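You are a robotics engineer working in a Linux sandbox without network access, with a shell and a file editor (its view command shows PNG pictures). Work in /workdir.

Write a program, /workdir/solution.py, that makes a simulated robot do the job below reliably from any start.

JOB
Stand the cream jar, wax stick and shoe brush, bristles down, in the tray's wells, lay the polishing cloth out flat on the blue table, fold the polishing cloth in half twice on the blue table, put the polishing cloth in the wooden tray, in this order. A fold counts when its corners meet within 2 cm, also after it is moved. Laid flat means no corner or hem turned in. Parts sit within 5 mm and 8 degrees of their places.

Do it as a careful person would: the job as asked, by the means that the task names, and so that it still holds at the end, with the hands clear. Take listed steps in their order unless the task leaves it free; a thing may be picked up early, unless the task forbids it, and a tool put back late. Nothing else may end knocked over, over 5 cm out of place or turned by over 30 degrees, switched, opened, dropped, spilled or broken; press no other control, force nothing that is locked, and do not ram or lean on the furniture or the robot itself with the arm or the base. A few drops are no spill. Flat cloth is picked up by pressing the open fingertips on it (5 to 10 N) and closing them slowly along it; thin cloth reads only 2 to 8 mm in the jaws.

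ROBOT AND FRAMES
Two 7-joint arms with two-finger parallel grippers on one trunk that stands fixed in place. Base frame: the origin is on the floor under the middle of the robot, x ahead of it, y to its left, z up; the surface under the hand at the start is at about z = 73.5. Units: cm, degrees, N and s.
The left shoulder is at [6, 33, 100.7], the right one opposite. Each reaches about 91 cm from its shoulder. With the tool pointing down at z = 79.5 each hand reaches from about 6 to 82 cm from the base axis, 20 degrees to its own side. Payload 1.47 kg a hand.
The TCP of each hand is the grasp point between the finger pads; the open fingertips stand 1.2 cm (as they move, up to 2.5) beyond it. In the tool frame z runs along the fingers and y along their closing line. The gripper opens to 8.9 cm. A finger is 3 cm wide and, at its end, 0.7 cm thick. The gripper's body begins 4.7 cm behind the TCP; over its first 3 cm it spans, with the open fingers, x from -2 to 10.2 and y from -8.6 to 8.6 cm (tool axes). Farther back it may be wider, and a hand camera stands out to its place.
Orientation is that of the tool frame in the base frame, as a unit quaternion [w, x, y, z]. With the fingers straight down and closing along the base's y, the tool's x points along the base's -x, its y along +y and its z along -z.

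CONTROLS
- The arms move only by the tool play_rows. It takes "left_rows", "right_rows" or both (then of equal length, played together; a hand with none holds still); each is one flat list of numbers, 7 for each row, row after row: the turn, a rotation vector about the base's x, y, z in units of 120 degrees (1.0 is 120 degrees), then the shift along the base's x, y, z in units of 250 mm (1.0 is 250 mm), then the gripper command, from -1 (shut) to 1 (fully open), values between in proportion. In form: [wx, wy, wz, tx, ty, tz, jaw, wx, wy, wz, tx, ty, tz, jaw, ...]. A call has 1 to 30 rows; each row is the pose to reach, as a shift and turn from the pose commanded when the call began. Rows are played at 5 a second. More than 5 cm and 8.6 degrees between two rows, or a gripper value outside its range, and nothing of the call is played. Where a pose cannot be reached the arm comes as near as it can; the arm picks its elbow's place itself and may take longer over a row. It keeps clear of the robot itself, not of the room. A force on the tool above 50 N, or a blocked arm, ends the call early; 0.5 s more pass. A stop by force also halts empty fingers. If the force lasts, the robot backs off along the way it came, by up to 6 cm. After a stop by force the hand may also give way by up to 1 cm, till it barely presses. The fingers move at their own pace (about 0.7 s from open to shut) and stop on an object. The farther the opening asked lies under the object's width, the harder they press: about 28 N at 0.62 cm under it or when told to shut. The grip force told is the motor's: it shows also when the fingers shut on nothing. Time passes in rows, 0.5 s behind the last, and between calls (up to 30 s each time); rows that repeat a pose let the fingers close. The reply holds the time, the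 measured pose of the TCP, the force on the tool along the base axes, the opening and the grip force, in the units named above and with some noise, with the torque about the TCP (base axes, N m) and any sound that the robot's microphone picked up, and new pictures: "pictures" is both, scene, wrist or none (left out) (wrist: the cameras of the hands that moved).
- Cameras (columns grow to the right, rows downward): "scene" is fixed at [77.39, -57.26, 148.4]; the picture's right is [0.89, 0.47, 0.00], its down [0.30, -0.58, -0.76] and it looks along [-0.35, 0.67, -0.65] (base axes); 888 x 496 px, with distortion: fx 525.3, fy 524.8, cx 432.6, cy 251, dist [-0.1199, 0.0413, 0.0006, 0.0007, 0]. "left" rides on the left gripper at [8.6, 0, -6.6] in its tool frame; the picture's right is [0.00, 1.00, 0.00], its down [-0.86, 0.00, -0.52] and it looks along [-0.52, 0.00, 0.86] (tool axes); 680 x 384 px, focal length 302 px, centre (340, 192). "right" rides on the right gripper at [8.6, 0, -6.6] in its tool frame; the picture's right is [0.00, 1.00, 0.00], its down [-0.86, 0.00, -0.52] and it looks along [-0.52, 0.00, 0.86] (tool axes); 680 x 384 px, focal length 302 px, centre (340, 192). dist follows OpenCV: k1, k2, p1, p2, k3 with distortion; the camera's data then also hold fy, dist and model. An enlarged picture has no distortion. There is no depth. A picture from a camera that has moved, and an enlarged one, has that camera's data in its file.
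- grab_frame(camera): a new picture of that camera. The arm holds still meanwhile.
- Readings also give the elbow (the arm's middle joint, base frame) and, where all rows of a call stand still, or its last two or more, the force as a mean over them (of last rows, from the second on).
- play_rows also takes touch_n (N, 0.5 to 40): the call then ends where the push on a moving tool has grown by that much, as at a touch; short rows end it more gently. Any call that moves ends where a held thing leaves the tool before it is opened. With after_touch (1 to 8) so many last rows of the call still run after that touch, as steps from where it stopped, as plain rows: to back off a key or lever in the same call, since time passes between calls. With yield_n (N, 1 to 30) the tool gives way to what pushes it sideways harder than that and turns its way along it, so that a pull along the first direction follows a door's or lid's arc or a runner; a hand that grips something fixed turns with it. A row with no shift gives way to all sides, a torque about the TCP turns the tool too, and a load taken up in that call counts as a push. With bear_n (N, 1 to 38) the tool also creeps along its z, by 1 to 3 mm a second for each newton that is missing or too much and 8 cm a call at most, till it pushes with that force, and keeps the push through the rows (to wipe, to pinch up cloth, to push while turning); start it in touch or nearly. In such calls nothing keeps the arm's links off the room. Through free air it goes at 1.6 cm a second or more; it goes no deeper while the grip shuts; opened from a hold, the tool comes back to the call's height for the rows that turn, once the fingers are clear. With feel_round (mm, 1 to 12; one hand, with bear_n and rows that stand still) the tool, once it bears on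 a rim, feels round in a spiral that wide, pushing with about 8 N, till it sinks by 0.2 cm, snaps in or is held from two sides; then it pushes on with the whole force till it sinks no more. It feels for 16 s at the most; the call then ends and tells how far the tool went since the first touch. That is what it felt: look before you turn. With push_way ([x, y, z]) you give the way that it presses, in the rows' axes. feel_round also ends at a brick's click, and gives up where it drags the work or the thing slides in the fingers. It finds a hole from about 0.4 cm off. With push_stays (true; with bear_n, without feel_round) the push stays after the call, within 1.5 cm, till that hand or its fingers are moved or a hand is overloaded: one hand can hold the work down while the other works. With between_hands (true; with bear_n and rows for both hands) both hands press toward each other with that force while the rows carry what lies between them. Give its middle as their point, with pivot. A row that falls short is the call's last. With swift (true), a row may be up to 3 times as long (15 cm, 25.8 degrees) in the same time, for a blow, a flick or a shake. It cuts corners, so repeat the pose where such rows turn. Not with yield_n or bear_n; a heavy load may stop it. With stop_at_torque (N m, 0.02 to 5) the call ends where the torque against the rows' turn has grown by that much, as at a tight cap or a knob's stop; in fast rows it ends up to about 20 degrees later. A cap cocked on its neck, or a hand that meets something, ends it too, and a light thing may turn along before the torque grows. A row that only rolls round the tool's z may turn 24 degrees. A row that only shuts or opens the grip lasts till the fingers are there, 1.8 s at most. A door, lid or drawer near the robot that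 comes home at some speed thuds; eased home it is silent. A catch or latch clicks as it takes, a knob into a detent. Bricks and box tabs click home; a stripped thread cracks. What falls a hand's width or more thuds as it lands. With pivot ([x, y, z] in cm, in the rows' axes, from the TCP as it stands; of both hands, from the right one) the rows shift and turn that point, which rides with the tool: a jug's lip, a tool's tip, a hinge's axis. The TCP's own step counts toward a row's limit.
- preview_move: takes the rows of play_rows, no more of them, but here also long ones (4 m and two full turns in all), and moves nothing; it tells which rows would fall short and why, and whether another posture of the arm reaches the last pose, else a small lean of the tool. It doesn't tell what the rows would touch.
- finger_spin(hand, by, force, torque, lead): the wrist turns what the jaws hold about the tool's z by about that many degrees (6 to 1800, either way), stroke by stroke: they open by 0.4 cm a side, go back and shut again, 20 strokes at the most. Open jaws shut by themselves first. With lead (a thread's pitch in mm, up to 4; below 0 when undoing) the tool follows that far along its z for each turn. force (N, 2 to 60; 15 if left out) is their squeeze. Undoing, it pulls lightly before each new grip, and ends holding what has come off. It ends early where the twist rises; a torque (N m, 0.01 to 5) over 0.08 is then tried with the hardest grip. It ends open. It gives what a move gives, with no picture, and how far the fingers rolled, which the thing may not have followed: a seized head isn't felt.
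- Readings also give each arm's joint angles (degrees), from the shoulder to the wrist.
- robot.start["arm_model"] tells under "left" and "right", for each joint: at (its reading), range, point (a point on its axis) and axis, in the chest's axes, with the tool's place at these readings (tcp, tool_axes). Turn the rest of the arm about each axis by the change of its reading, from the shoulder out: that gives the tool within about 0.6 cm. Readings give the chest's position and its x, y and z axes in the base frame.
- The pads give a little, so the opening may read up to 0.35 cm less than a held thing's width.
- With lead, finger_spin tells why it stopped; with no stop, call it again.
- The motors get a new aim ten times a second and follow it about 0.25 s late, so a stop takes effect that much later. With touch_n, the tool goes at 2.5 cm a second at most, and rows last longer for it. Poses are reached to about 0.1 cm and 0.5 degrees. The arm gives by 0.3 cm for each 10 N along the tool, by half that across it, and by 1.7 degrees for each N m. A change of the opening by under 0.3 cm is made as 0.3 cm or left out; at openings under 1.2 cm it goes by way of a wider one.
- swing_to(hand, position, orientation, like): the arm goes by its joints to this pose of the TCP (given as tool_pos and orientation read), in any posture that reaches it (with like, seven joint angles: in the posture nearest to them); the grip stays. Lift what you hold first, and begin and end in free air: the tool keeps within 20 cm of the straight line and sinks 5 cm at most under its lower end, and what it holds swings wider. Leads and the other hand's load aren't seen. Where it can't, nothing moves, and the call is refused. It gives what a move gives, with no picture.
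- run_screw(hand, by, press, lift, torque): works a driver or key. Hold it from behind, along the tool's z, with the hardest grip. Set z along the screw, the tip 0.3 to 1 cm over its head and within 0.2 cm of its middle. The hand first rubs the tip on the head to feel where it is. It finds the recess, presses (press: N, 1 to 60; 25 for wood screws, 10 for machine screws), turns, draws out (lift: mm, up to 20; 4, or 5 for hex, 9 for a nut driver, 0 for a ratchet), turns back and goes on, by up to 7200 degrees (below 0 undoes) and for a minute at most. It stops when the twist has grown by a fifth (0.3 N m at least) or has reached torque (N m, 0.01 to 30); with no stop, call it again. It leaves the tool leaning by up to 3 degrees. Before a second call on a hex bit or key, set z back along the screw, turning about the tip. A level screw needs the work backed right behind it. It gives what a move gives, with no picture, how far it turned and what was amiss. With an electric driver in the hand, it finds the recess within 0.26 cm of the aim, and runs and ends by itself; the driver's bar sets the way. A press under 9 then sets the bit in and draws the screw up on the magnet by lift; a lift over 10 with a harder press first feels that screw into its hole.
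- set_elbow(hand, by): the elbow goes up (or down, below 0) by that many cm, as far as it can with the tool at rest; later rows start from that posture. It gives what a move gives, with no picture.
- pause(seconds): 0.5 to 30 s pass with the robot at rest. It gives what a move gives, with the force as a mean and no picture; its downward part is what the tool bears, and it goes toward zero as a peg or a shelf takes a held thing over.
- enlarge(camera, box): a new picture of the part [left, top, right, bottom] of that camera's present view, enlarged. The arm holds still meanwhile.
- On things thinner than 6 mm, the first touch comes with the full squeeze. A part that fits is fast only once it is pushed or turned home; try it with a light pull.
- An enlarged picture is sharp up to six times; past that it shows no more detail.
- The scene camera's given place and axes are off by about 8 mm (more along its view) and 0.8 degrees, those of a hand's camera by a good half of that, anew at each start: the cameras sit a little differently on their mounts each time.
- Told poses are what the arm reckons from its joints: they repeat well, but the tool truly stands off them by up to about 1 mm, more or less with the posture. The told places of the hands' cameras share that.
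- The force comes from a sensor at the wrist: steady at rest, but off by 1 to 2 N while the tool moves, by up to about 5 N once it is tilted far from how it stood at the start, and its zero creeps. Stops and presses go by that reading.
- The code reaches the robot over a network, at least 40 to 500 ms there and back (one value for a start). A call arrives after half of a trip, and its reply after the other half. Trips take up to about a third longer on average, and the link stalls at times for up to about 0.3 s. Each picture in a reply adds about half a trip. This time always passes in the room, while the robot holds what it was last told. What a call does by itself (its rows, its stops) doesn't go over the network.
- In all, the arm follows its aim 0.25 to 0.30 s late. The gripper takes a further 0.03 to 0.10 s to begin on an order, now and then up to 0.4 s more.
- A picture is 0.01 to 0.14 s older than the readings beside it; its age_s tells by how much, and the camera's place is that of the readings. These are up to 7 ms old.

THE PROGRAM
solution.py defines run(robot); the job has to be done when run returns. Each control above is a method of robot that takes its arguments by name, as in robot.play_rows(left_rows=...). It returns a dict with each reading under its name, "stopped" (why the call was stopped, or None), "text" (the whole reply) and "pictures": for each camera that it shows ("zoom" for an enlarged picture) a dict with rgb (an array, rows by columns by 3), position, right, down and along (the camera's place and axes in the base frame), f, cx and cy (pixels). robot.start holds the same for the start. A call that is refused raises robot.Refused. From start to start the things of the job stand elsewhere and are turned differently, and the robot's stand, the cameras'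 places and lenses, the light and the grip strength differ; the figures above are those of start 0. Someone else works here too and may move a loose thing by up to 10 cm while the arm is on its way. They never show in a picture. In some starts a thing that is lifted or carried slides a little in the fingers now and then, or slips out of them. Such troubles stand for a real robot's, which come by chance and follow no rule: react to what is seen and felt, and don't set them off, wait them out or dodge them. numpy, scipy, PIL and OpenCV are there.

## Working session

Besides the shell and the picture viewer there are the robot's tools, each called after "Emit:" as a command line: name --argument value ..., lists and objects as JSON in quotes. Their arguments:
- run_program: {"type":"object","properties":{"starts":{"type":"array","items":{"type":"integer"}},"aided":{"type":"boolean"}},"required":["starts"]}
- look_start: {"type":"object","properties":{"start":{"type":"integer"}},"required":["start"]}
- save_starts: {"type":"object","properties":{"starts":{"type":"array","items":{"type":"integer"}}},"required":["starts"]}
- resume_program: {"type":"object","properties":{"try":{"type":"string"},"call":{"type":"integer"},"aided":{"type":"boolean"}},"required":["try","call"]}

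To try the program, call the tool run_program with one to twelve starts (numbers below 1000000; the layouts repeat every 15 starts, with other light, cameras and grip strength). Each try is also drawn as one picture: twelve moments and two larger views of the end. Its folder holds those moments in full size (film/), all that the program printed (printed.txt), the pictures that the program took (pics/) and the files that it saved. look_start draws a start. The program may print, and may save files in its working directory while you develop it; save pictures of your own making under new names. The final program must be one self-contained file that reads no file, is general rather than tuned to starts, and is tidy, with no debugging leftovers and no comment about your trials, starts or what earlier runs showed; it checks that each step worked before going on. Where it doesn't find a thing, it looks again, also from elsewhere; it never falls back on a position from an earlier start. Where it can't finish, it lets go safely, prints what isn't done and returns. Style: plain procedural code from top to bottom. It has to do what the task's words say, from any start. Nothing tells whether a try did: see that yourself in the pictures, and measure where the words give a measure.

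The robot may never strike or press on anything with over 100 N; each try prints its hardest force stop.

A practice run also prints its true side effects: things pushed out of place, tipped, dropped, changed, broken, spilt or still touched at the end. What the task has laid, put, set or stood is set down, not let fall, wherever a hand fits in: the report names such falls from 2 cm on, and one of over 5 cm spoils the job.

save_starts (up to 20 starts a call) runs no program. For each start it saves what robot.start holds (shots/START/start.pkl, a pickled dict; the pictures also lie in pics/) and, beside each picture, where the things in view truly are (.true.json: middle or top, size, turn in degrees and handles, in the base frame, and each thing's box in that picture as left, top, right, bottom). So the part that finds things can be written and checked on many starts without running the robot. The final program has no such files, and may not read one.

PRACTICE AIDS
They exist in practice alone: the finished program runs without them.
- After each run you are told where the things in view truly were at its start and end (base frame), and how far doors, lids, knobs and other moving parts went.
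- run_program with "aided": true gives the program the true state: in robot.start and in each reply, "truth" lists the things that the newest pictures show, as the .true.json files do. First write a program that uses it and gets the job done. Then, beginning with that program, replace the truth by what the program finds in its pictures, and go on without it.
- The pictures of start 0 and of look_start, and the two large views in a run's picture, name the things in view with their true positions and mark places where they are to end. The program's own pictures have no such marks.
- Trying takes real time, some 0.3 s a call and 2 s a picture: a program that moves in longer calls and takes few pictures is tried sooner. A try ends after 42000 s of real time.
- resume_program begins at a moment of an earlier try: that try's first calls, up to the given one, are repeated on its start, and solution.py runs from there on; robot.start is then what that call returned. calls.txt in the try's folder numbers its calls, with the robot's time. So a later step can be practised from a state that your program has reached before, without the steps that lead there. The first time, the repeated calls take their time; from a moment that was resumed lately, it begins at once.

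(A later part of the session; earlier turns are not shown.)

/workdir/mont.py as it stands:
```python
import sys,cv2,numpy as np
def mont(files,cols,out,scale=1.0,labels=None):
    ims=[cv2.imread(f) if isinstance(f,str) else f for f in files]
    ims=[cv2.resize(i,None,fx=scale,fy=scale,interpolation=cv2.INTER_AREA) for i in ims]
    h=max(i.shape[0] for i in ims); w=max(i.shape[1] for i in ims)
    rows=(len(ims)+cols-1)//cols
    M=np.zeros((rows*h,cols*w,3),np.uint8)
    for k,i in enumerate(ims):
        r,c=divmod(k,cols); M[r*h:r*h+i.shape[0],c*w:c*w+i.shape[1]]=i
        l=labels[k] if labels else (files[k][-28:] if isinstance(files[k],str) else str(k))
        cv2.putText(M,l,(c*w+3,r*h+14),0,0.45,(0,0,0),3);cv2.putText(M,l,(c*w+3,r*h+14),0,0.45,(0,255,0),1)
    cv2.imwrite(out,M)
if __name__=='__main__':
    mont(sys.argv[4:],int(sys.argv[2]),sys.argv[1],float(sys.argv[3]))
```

View /workdir/tmp/a.png

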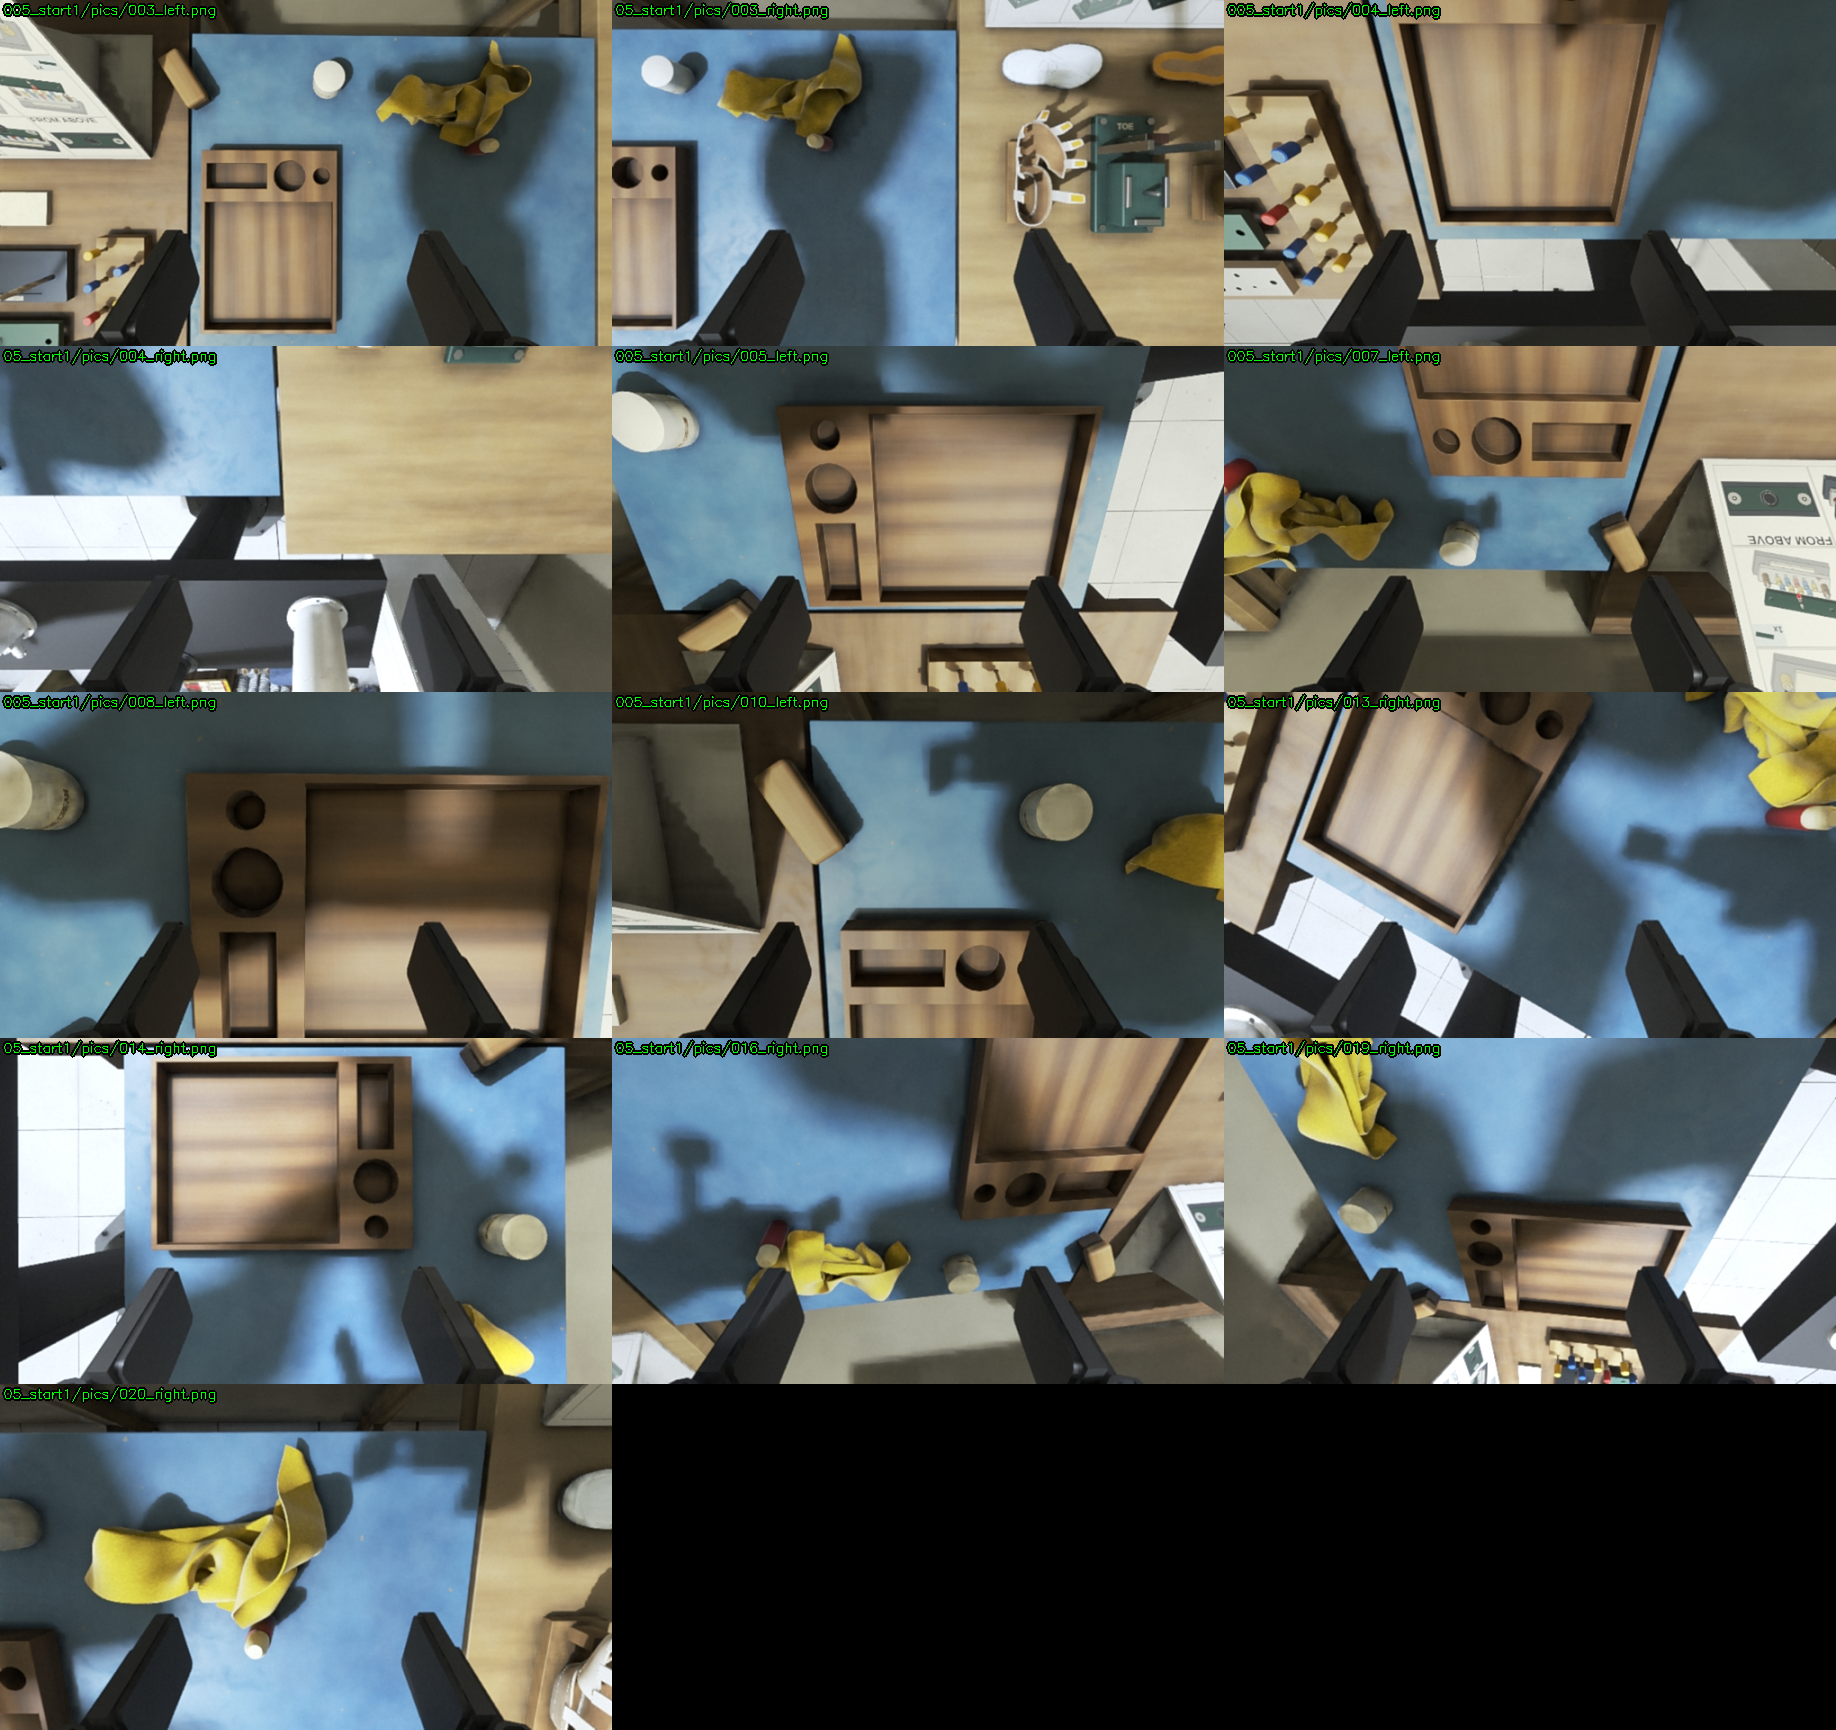

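```bash
cd /workdir; cat > dev.py <<'E'
import json,cv2,numpy as np,glob,pickle
np.set_printoptions(precision=2,suppress=True,linewidth=200)
def load(f):
    d=json.load(open(f[:-4]+'.json'))
    for k in ('position','right','down','along'): d[k]=np.array(d[k])
    d['rgb']=cv2.imread(f)[:,:,::-1].copy();d['file']=f;return d
def truth(layout):
    T={}
    for c in ['scene','right','left']:
        for t in json.load(open(f'shots/{layout%15}/pics/000_{c}.true.json'))['things']:
            T.setdefault(t['name'],t)
    return T
def ray(p,u):
    u=np.array([[u]],float)
    if 'dist' in p: x,y=cv2.undistortPoints(u,np.array([[p['f'],0,p['cx']],[0,p['fy'],p['cy']],[0,0,1]]),np.array(p['dist'],float))[0,0]
    else: x,y=(u[0,0]-[p['cx'],p['cy']])/p['f']
    d=p['right']*x+p['down']*y+p['along'];return d/np.linalg.norm(d)
def tri(obs):
    A=0;b=0
    for p,u in obs:
        d=ray(p,u);M=np.eye(3)-np.outer(d,d);A=A+M;b=b+M@p['position']
    return np.linalg.solve(A,b)
def onz(p,u,z):
    d=ray(p,u);return p['position']+d*(z-p['position'][2])/d[2]
E
grep -l leaflet shots/*/pics/*.true.json | head -3; python3 - <<'E'
from dev import *
for i in range(15):
    T=truth(i)
    if 'leaflet' in T: print(i,T['leaflet'])
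S=lambda i:load(f'shots/{i}/pics/000_scene.png')
# sill corners: layout0 (far-left corner), layout 2, layout 12
print(tri([(S(0),(735,84)),(S(2),((1602-1244)/.7,(28)/.7)),(S(12),(497/.7,(1441-1388)/.7))]))
print(tri([(S(0),(708,256)),(S(2),((1722-1244)/.7,(137)/.7)),(S(12),(516/.7,(1510-1388)/.7))]))
print(tri([(S(0),(747,28)),(S(8),((1744-1244)/.7,(766-694)/.7)),(S(11),((1848-1244)/.7,(1106-1041)/.7))]))
p=load('runs/005_start1/pics/003_left.png');print(onz(p,(152/.9,157/.9),73.5),onz(p,(152/.9,35/.9),73.5))
E
python3 mont.py tmp/a.png 2 1 shots/{2,8,11,12}/pics/000_scene.png
```

```text
[ 68.5  -55.68 144.2 ]
[ 82.55  -5.85 108.55]
[ 84.88  27.13 129.35]
[64.39 43.89 73.5 ] [83.47 43.91 73.5 ]
```

View /workdir/tmp/a.png

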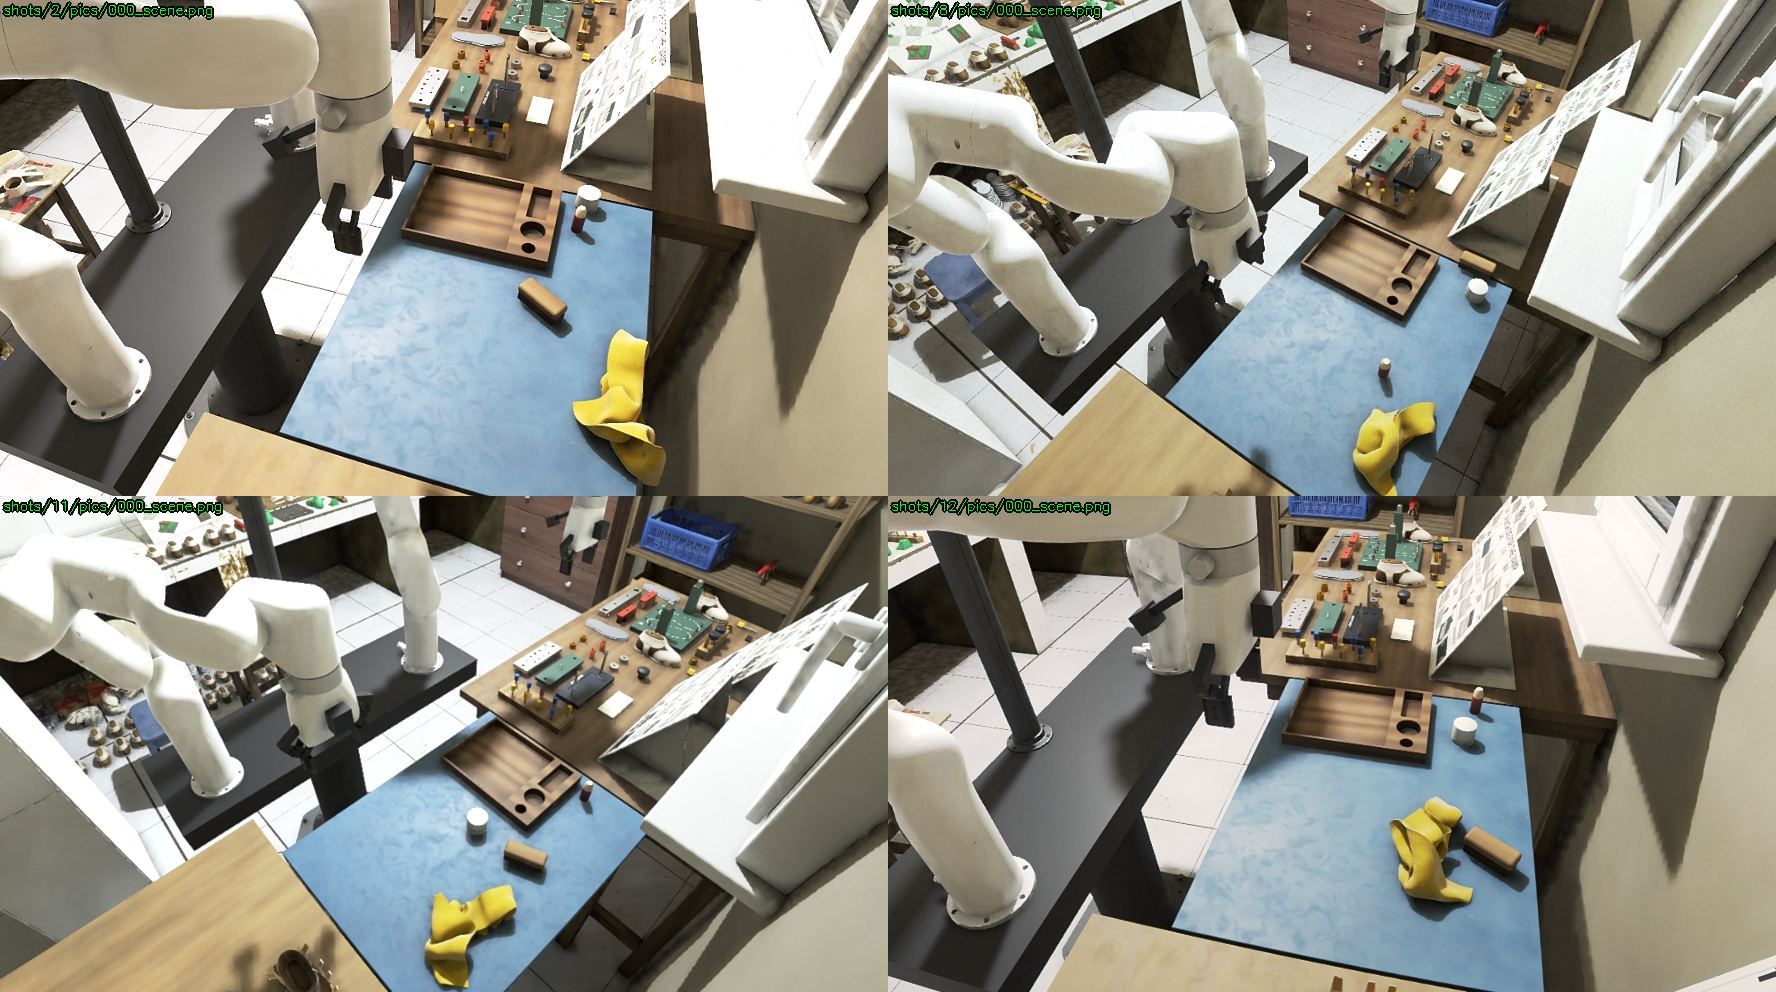

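```bash
cd /workdir; python3 - <<'E'
from dev import *
S=lambda i:load(f'shots/{i}/pics/000_scene.png')
print('sill',tri([(S(0),(708,256)),(S(2),(716,184)),(S(8),(641,297)),(S(11),(642,332)),(S(12),(691,156))]))
print('board top far',tri([(S(0),(747,28)),(S(8),(750,41)),(S(11),(865,87))]))
print('board top near',tri([(S(2),(669,70)),(S(12),(636,70))]))
print('board bottom near',tri([(S(2),(562,171)),(S(8),(561,235)),(S(11),(598,258)),(S(12),(539,186))]))
# gripper side box in tool frame
for i,u in [(12,(378,118)),(12,(392,118)),(12,(378,138)),(2,(398,155)),(12,(252,122)),(12,(296,90)),(12,(366,90))]:
    d=pickle.load(open(f'shots/{i}/start.pkl','rb'));p=S(i);r=ray(p,u);t=np.array(d['right_tool_pos'])
    P=p['position']+r*(t[1]-p['position'][1])/r[1];print(i,u,P-t)
# rectify the tray at rim height
from mont import mont
ims=[]
for s,f in [(3,'014_right'),(8,'014_right'),(6,'005_left')]:
    p=load(f'runs/005_start{s}/pics/{f}.png');ty=truth(s)['wooden tray']['top'][1]
    X,Y=np.meshgrid(np.arange(-15,15,.04)+52,np.arange(11,-11,-.04)+ty);P=np.stack([X,Y,X*0+76.1],-1)-p['position']
    z=P@p['along'];u=(P@p['right']/z*p['f']+p['cx']).astype('f4');v=(P@p['down']/z*p['f']+p['cy']).astype('f4')
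    im=cv2.remap(p['rgb'],u,v,cv2.INTER_CUBIC)[:,:,::-1].copy();ims.append(im)
mont(ims[:2],2,'tmp/a.png')
E
```

```text
sill [ 85.23   8.8  100.05]
board top far [ 87.96 124.36 102.46]
board top near [ 76.79  28.76 104.9 ]
board bottom near [62.94 43.43 69.98]
12 (378, 118) [ 3.78  0.   10.02]
12 (392, 118) [ 5.23  0.   10.17]
12 (378, 138) [3.63 0.   7.75]
2 (398, 155) [3.57 0.   9.39]
12 (252, 122) [-10.57   0.     8.14]
12 (296, 90) [-4.73 -0.   12.28]
12 (366, 90) [ 2.74  0.   12.91]
```

View /workdir/tmp/a.png

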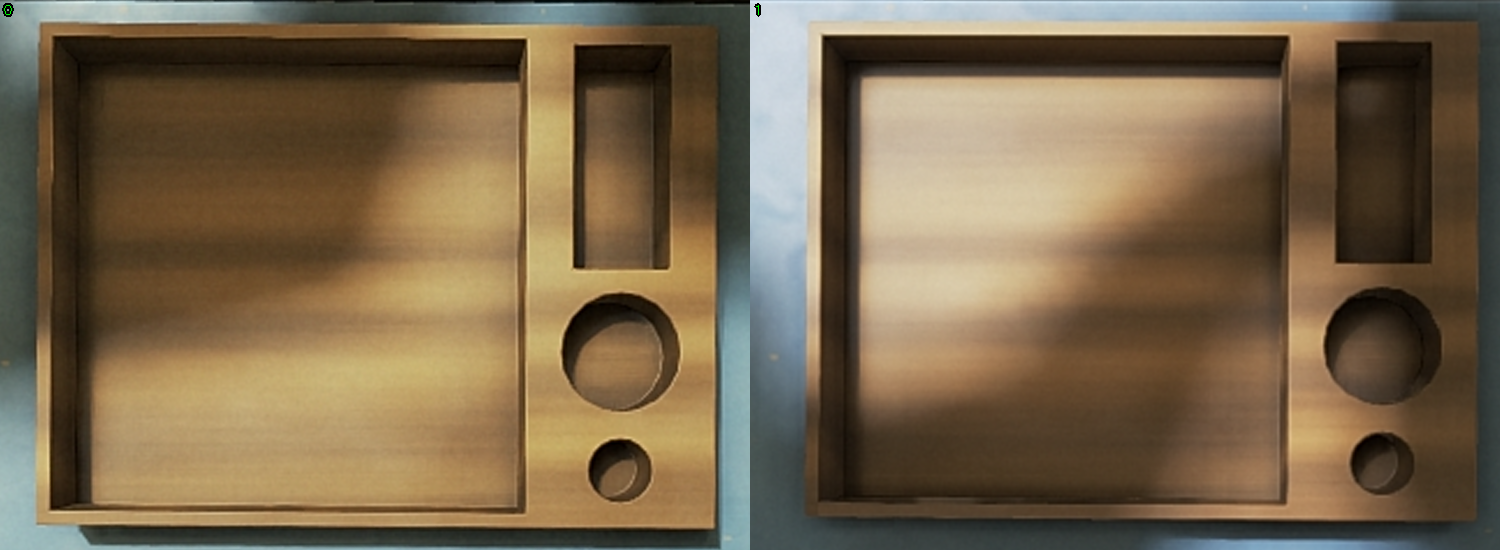

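Emit:
save_starts --starts '[15,16,17,18,19,20,21,22,23,24,25,26,27,28,29,30,31,32,33,34]'

```text
shots/15: start.pkl, pics/000_scene.true.json, pics/000_right.true.json, pics/000_left.true.json
shots/16: start.pkl, pics/000_scene.true.json, pics/000_right.true.json, pics/000_left.true.json
shots/17: start.pkl, pics/000_scene.true.json, pics/000_right.true.json, pics/000_left.true.json
shots/18: start.pkl, pics/000_scene.true.json, pics/000_right.true.json, pics/000_left.true.json
shots/19: start.pkl, pics/000_scene.true.json, pics/000_right.true.json, pics/000_left.true.json
shots/20: start.pkl, pics/000_scene.true.json, pics/000_right.true.json, pics/000_left.true.json
shots/21: start.pkl, pics/000_scene.true.json, pics/000_right.true.json, pics/000_left.true.json
shots/22: start.pkl, pics/000_scene.true.json, pics/000_right.true.json, pics/000_left.true.json
shots/23: start.pkl, pics/000_scene.true.json, pics/000_right.true.json, pics/000_left.true.json
shots/24: start.pkl, pics/000_scene.true.json, pics/000_right.true.json, pics/000_left.true.json
shots/25: start.pkl, pics/000_scene.true.json, pics/000_right.true.json, pics/000_left.true.json
shots/26: start.pkl, pics/000_scene.true.json, pics/000_right.true.json, pics/000_left.true.json
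shots/27: start.pkl, pics/000_scene.true.json, pics/000_right.true.json, pics/000_left.true.json
shots/28: start.pkl, pics/000_scene.true.json, pics/000_right.true.json, pics/000_left.true.json
shots/29: start.pkl, pics/000_scene.true.json, pics/000_right.true.json, pics/000_left.true.json
shots/30: start.pkl, pics/000_scene.true.json, pics/000_right.true.json, pics/000_left.true.json
shots/31: start.pkl, pics/000_scene.true.json, pics/000_right.true.json, pics/000_left.true.json
shots/32: start.pkl, pics/000_scene.true.json, pics/000_right.true.json, pics/000_left.true.json
shots/33: start.pkl, pics/000_scene.true.json, pics/000_right.true.json, pics/000_left.true.json
shots/34: start.pkl, pics/000_scene.true.json, pics/000_right.true.json, pics/000_left.true.json
```

```bash
cd /workdir; python3 - <<'E'
from dev import *
from mont import mont
ims=[]
for i in range(35):
    d=pickle.load(open(f'shots/{i}/start.pkl','rb'))
    P=d['pictures']
    if i<6 or i>28: print(i,[(P[c]['rgb'].shape,P[c]['f'],P[c]['cx'],'dist' in P[c]) for c in ('left','right','scene')],P['scene']['position'])
    if i>=15:
        T={t['name']:t for t in json.load(open(f'shots/{i}/pics/000_scene.true.json'))['things']}
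        T0=truth(i)
        if i in(15,16,30): print('   ',[(T[n]['centre'],T0[n]['centre']) for n in T if n in('cream jar','polishing cloth','wax stick')])
        ims.append(P['right']['rgb'][:,:,::-1].copy())
print({(pickle.load(open(f'shots/{i}/start.pkl','rb'))['pictures'][c]['f']) for i in range(35) for c in('left','right')})
mont(ims,5,'tmp/a.png',0.55)
E
```

```text
0 [((384, 680, 3), 301.7, 340.0, False), ((384, 680, 3), 301.7, 340.0, False), ((496, 888, 3), 525.3, 432.6, True)] [ 77.39 -57.26 148.4 ]
1 [((384, 680, 3), 301.7, 340.0, False), ((384, 680, 3), 301.7, 340.0, False), ((496, 888, 3), 615.7, 432.6, True)] [ 23.96  71.46 165.41]
2 [((384, 680, 3), 301.7, 340.0, False), ((384, 680, 3), 301.7, 340.0, False), ((496, 888, 3), 569.7, 432.6, True)] [ 63.73 -59.37 150.12]
3 [((384, 680, 3), 301.7, 340.0, False), ((384, 680, 3), 301.7, 340.0, False), ((496, 888, 3), 615.7, 432.6, True)] [ 84.63 -63.52 159.05]
4 [((384, 680, 3), 301.7, 340.0, False), ((384, 680, 3), 301.7, 340.0, False), ((496, 888, 3), 601.1, 432.6, True)] [ 58.29 -70.09 143.89]
5 [((384, 680, 3), 301.7, 340.0, False), ((384, 680, 3), 301.7, 340.0, False), ((496, 888, 3), 594.7, 432.6, True)] [ 56.4   77.62 142.55]
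    [([75.2, 15.1, 75.5], [75.2, 15.1, 75.5]), ([76.1, 22.1, 76.4], [76.1, 22.1, 76.4]), ([77.2, -7.7, 75.4], [77.2, -7.7, 75.4])]
    [([76.0, 16.3, 75.5], [76.0, 16.3, 75.5]), ([66.1, -6.2, 76.4], [66.1, -6.2, 76.4]), ([73.0, -2.6, 75.9], [73.0, -2.6, 75.9])]
29 [((384, 680, 3), 301.7, 340.0, False), ((384, 680, 3), 301.7, 340.0, False), ((496, 888, 3), 455.7, 432.6, True)] [ 76.2   70.44 152.92]
30 [((384, 680, 3), 301.7, 340.0, False), ((384, 680, 3), 301.7, 340.0, False), ((496, 888, 3), 459.6, 432.6, True)] [ 84.02 -34.31 166.48]
    [([75.2, 15.1, 75.5], [75.2, 15.1, 75.5]), ([76.1, 22.1, 76.4], [76.1, 22.1, 76.4]), ([77.2, -7.7, 75.4], [77.2, -7.7, 75.4])]
31 [((384, 680, 3), 301.7, 340.0, False), ((384, 680, 3), 301.7, 340.0, False), ((496, 888, 3), 453.6, 432.6, True)] [ 90.6   58.43 167.23]
32 [((384, 680, 3), 301.7, 340.0, False), ((384, 680, 3), 301.7, 340.0, False), ((496, 888, 3), 540.1, 432.6, True)] [ 77.39  89.78 146.33]
33 [((384, 680, 3), 301.7, 340.0, False), ((384, 680, 3), 301.7, 340.0, False), ((496, 888, 3), 615.7, 432.6, True)] [ 75.33 -70.7  155.97]
34 [((384, 680, 3), 301.7, 340.0, False), ((384, 680, 3), 301.7, 340.0, False), ((496, 888, 3), 564.7, 432.6, True)] [ 50.46 -66.73 148.86]
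{301.7}
```

View /workdir/tmp/a.png

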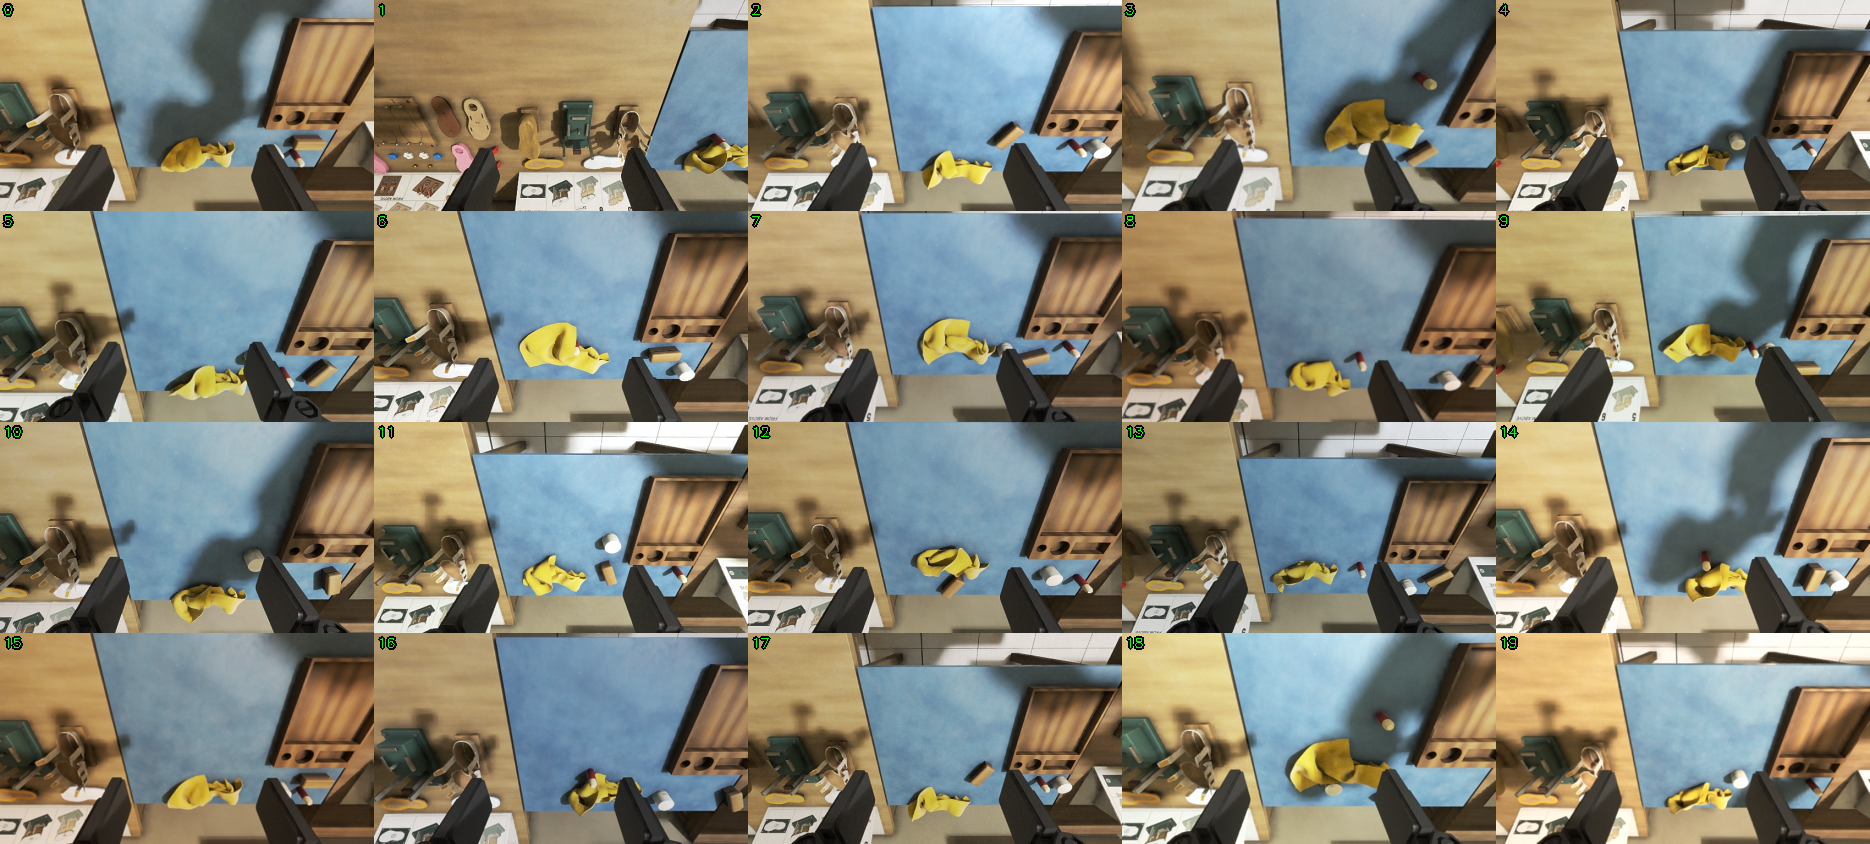

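```bash
cd /workdir; python3 - <<'E'
from dev import *
from mont import mont
ims=[];lab=[]
for s,name in [(6,'wax stick'),(3,'cream jar'),(1,'wax stick')]:
    c=np.array(truth(s)[name]['centre'])
    for f in sorted(glob.glob(f'runs/005_start{s}/pics/*.png')):
        p=load(f);d=c-p['position'];z=d@p['along'];u=d@p['right']/z*p['f']+p['cx'];v=d@p['down']/z*p['f']+p['cy']
        if z>0 and 20<u<p['rgb'].shape[1]-20 and 20<v<p['rgb'].shape[0]-20 and len([l for l in lab if l.startswith(str(s))])<7 and '000_' not in f:
            k=260/(14*p['f']/z)
            ims.append(cv2.warpAffine(p['rgb'][:,:,::-1],np.array([[k,0,130-k*u],[0,k,130-k*v]]),(260,260),flags=cv2.INTER_CUBIC));lab.append(f'{s} {f[-13:-4]}')
mont(ims,7,'tmp/a.png',1,lab)
E
```

```text
(no output)
```

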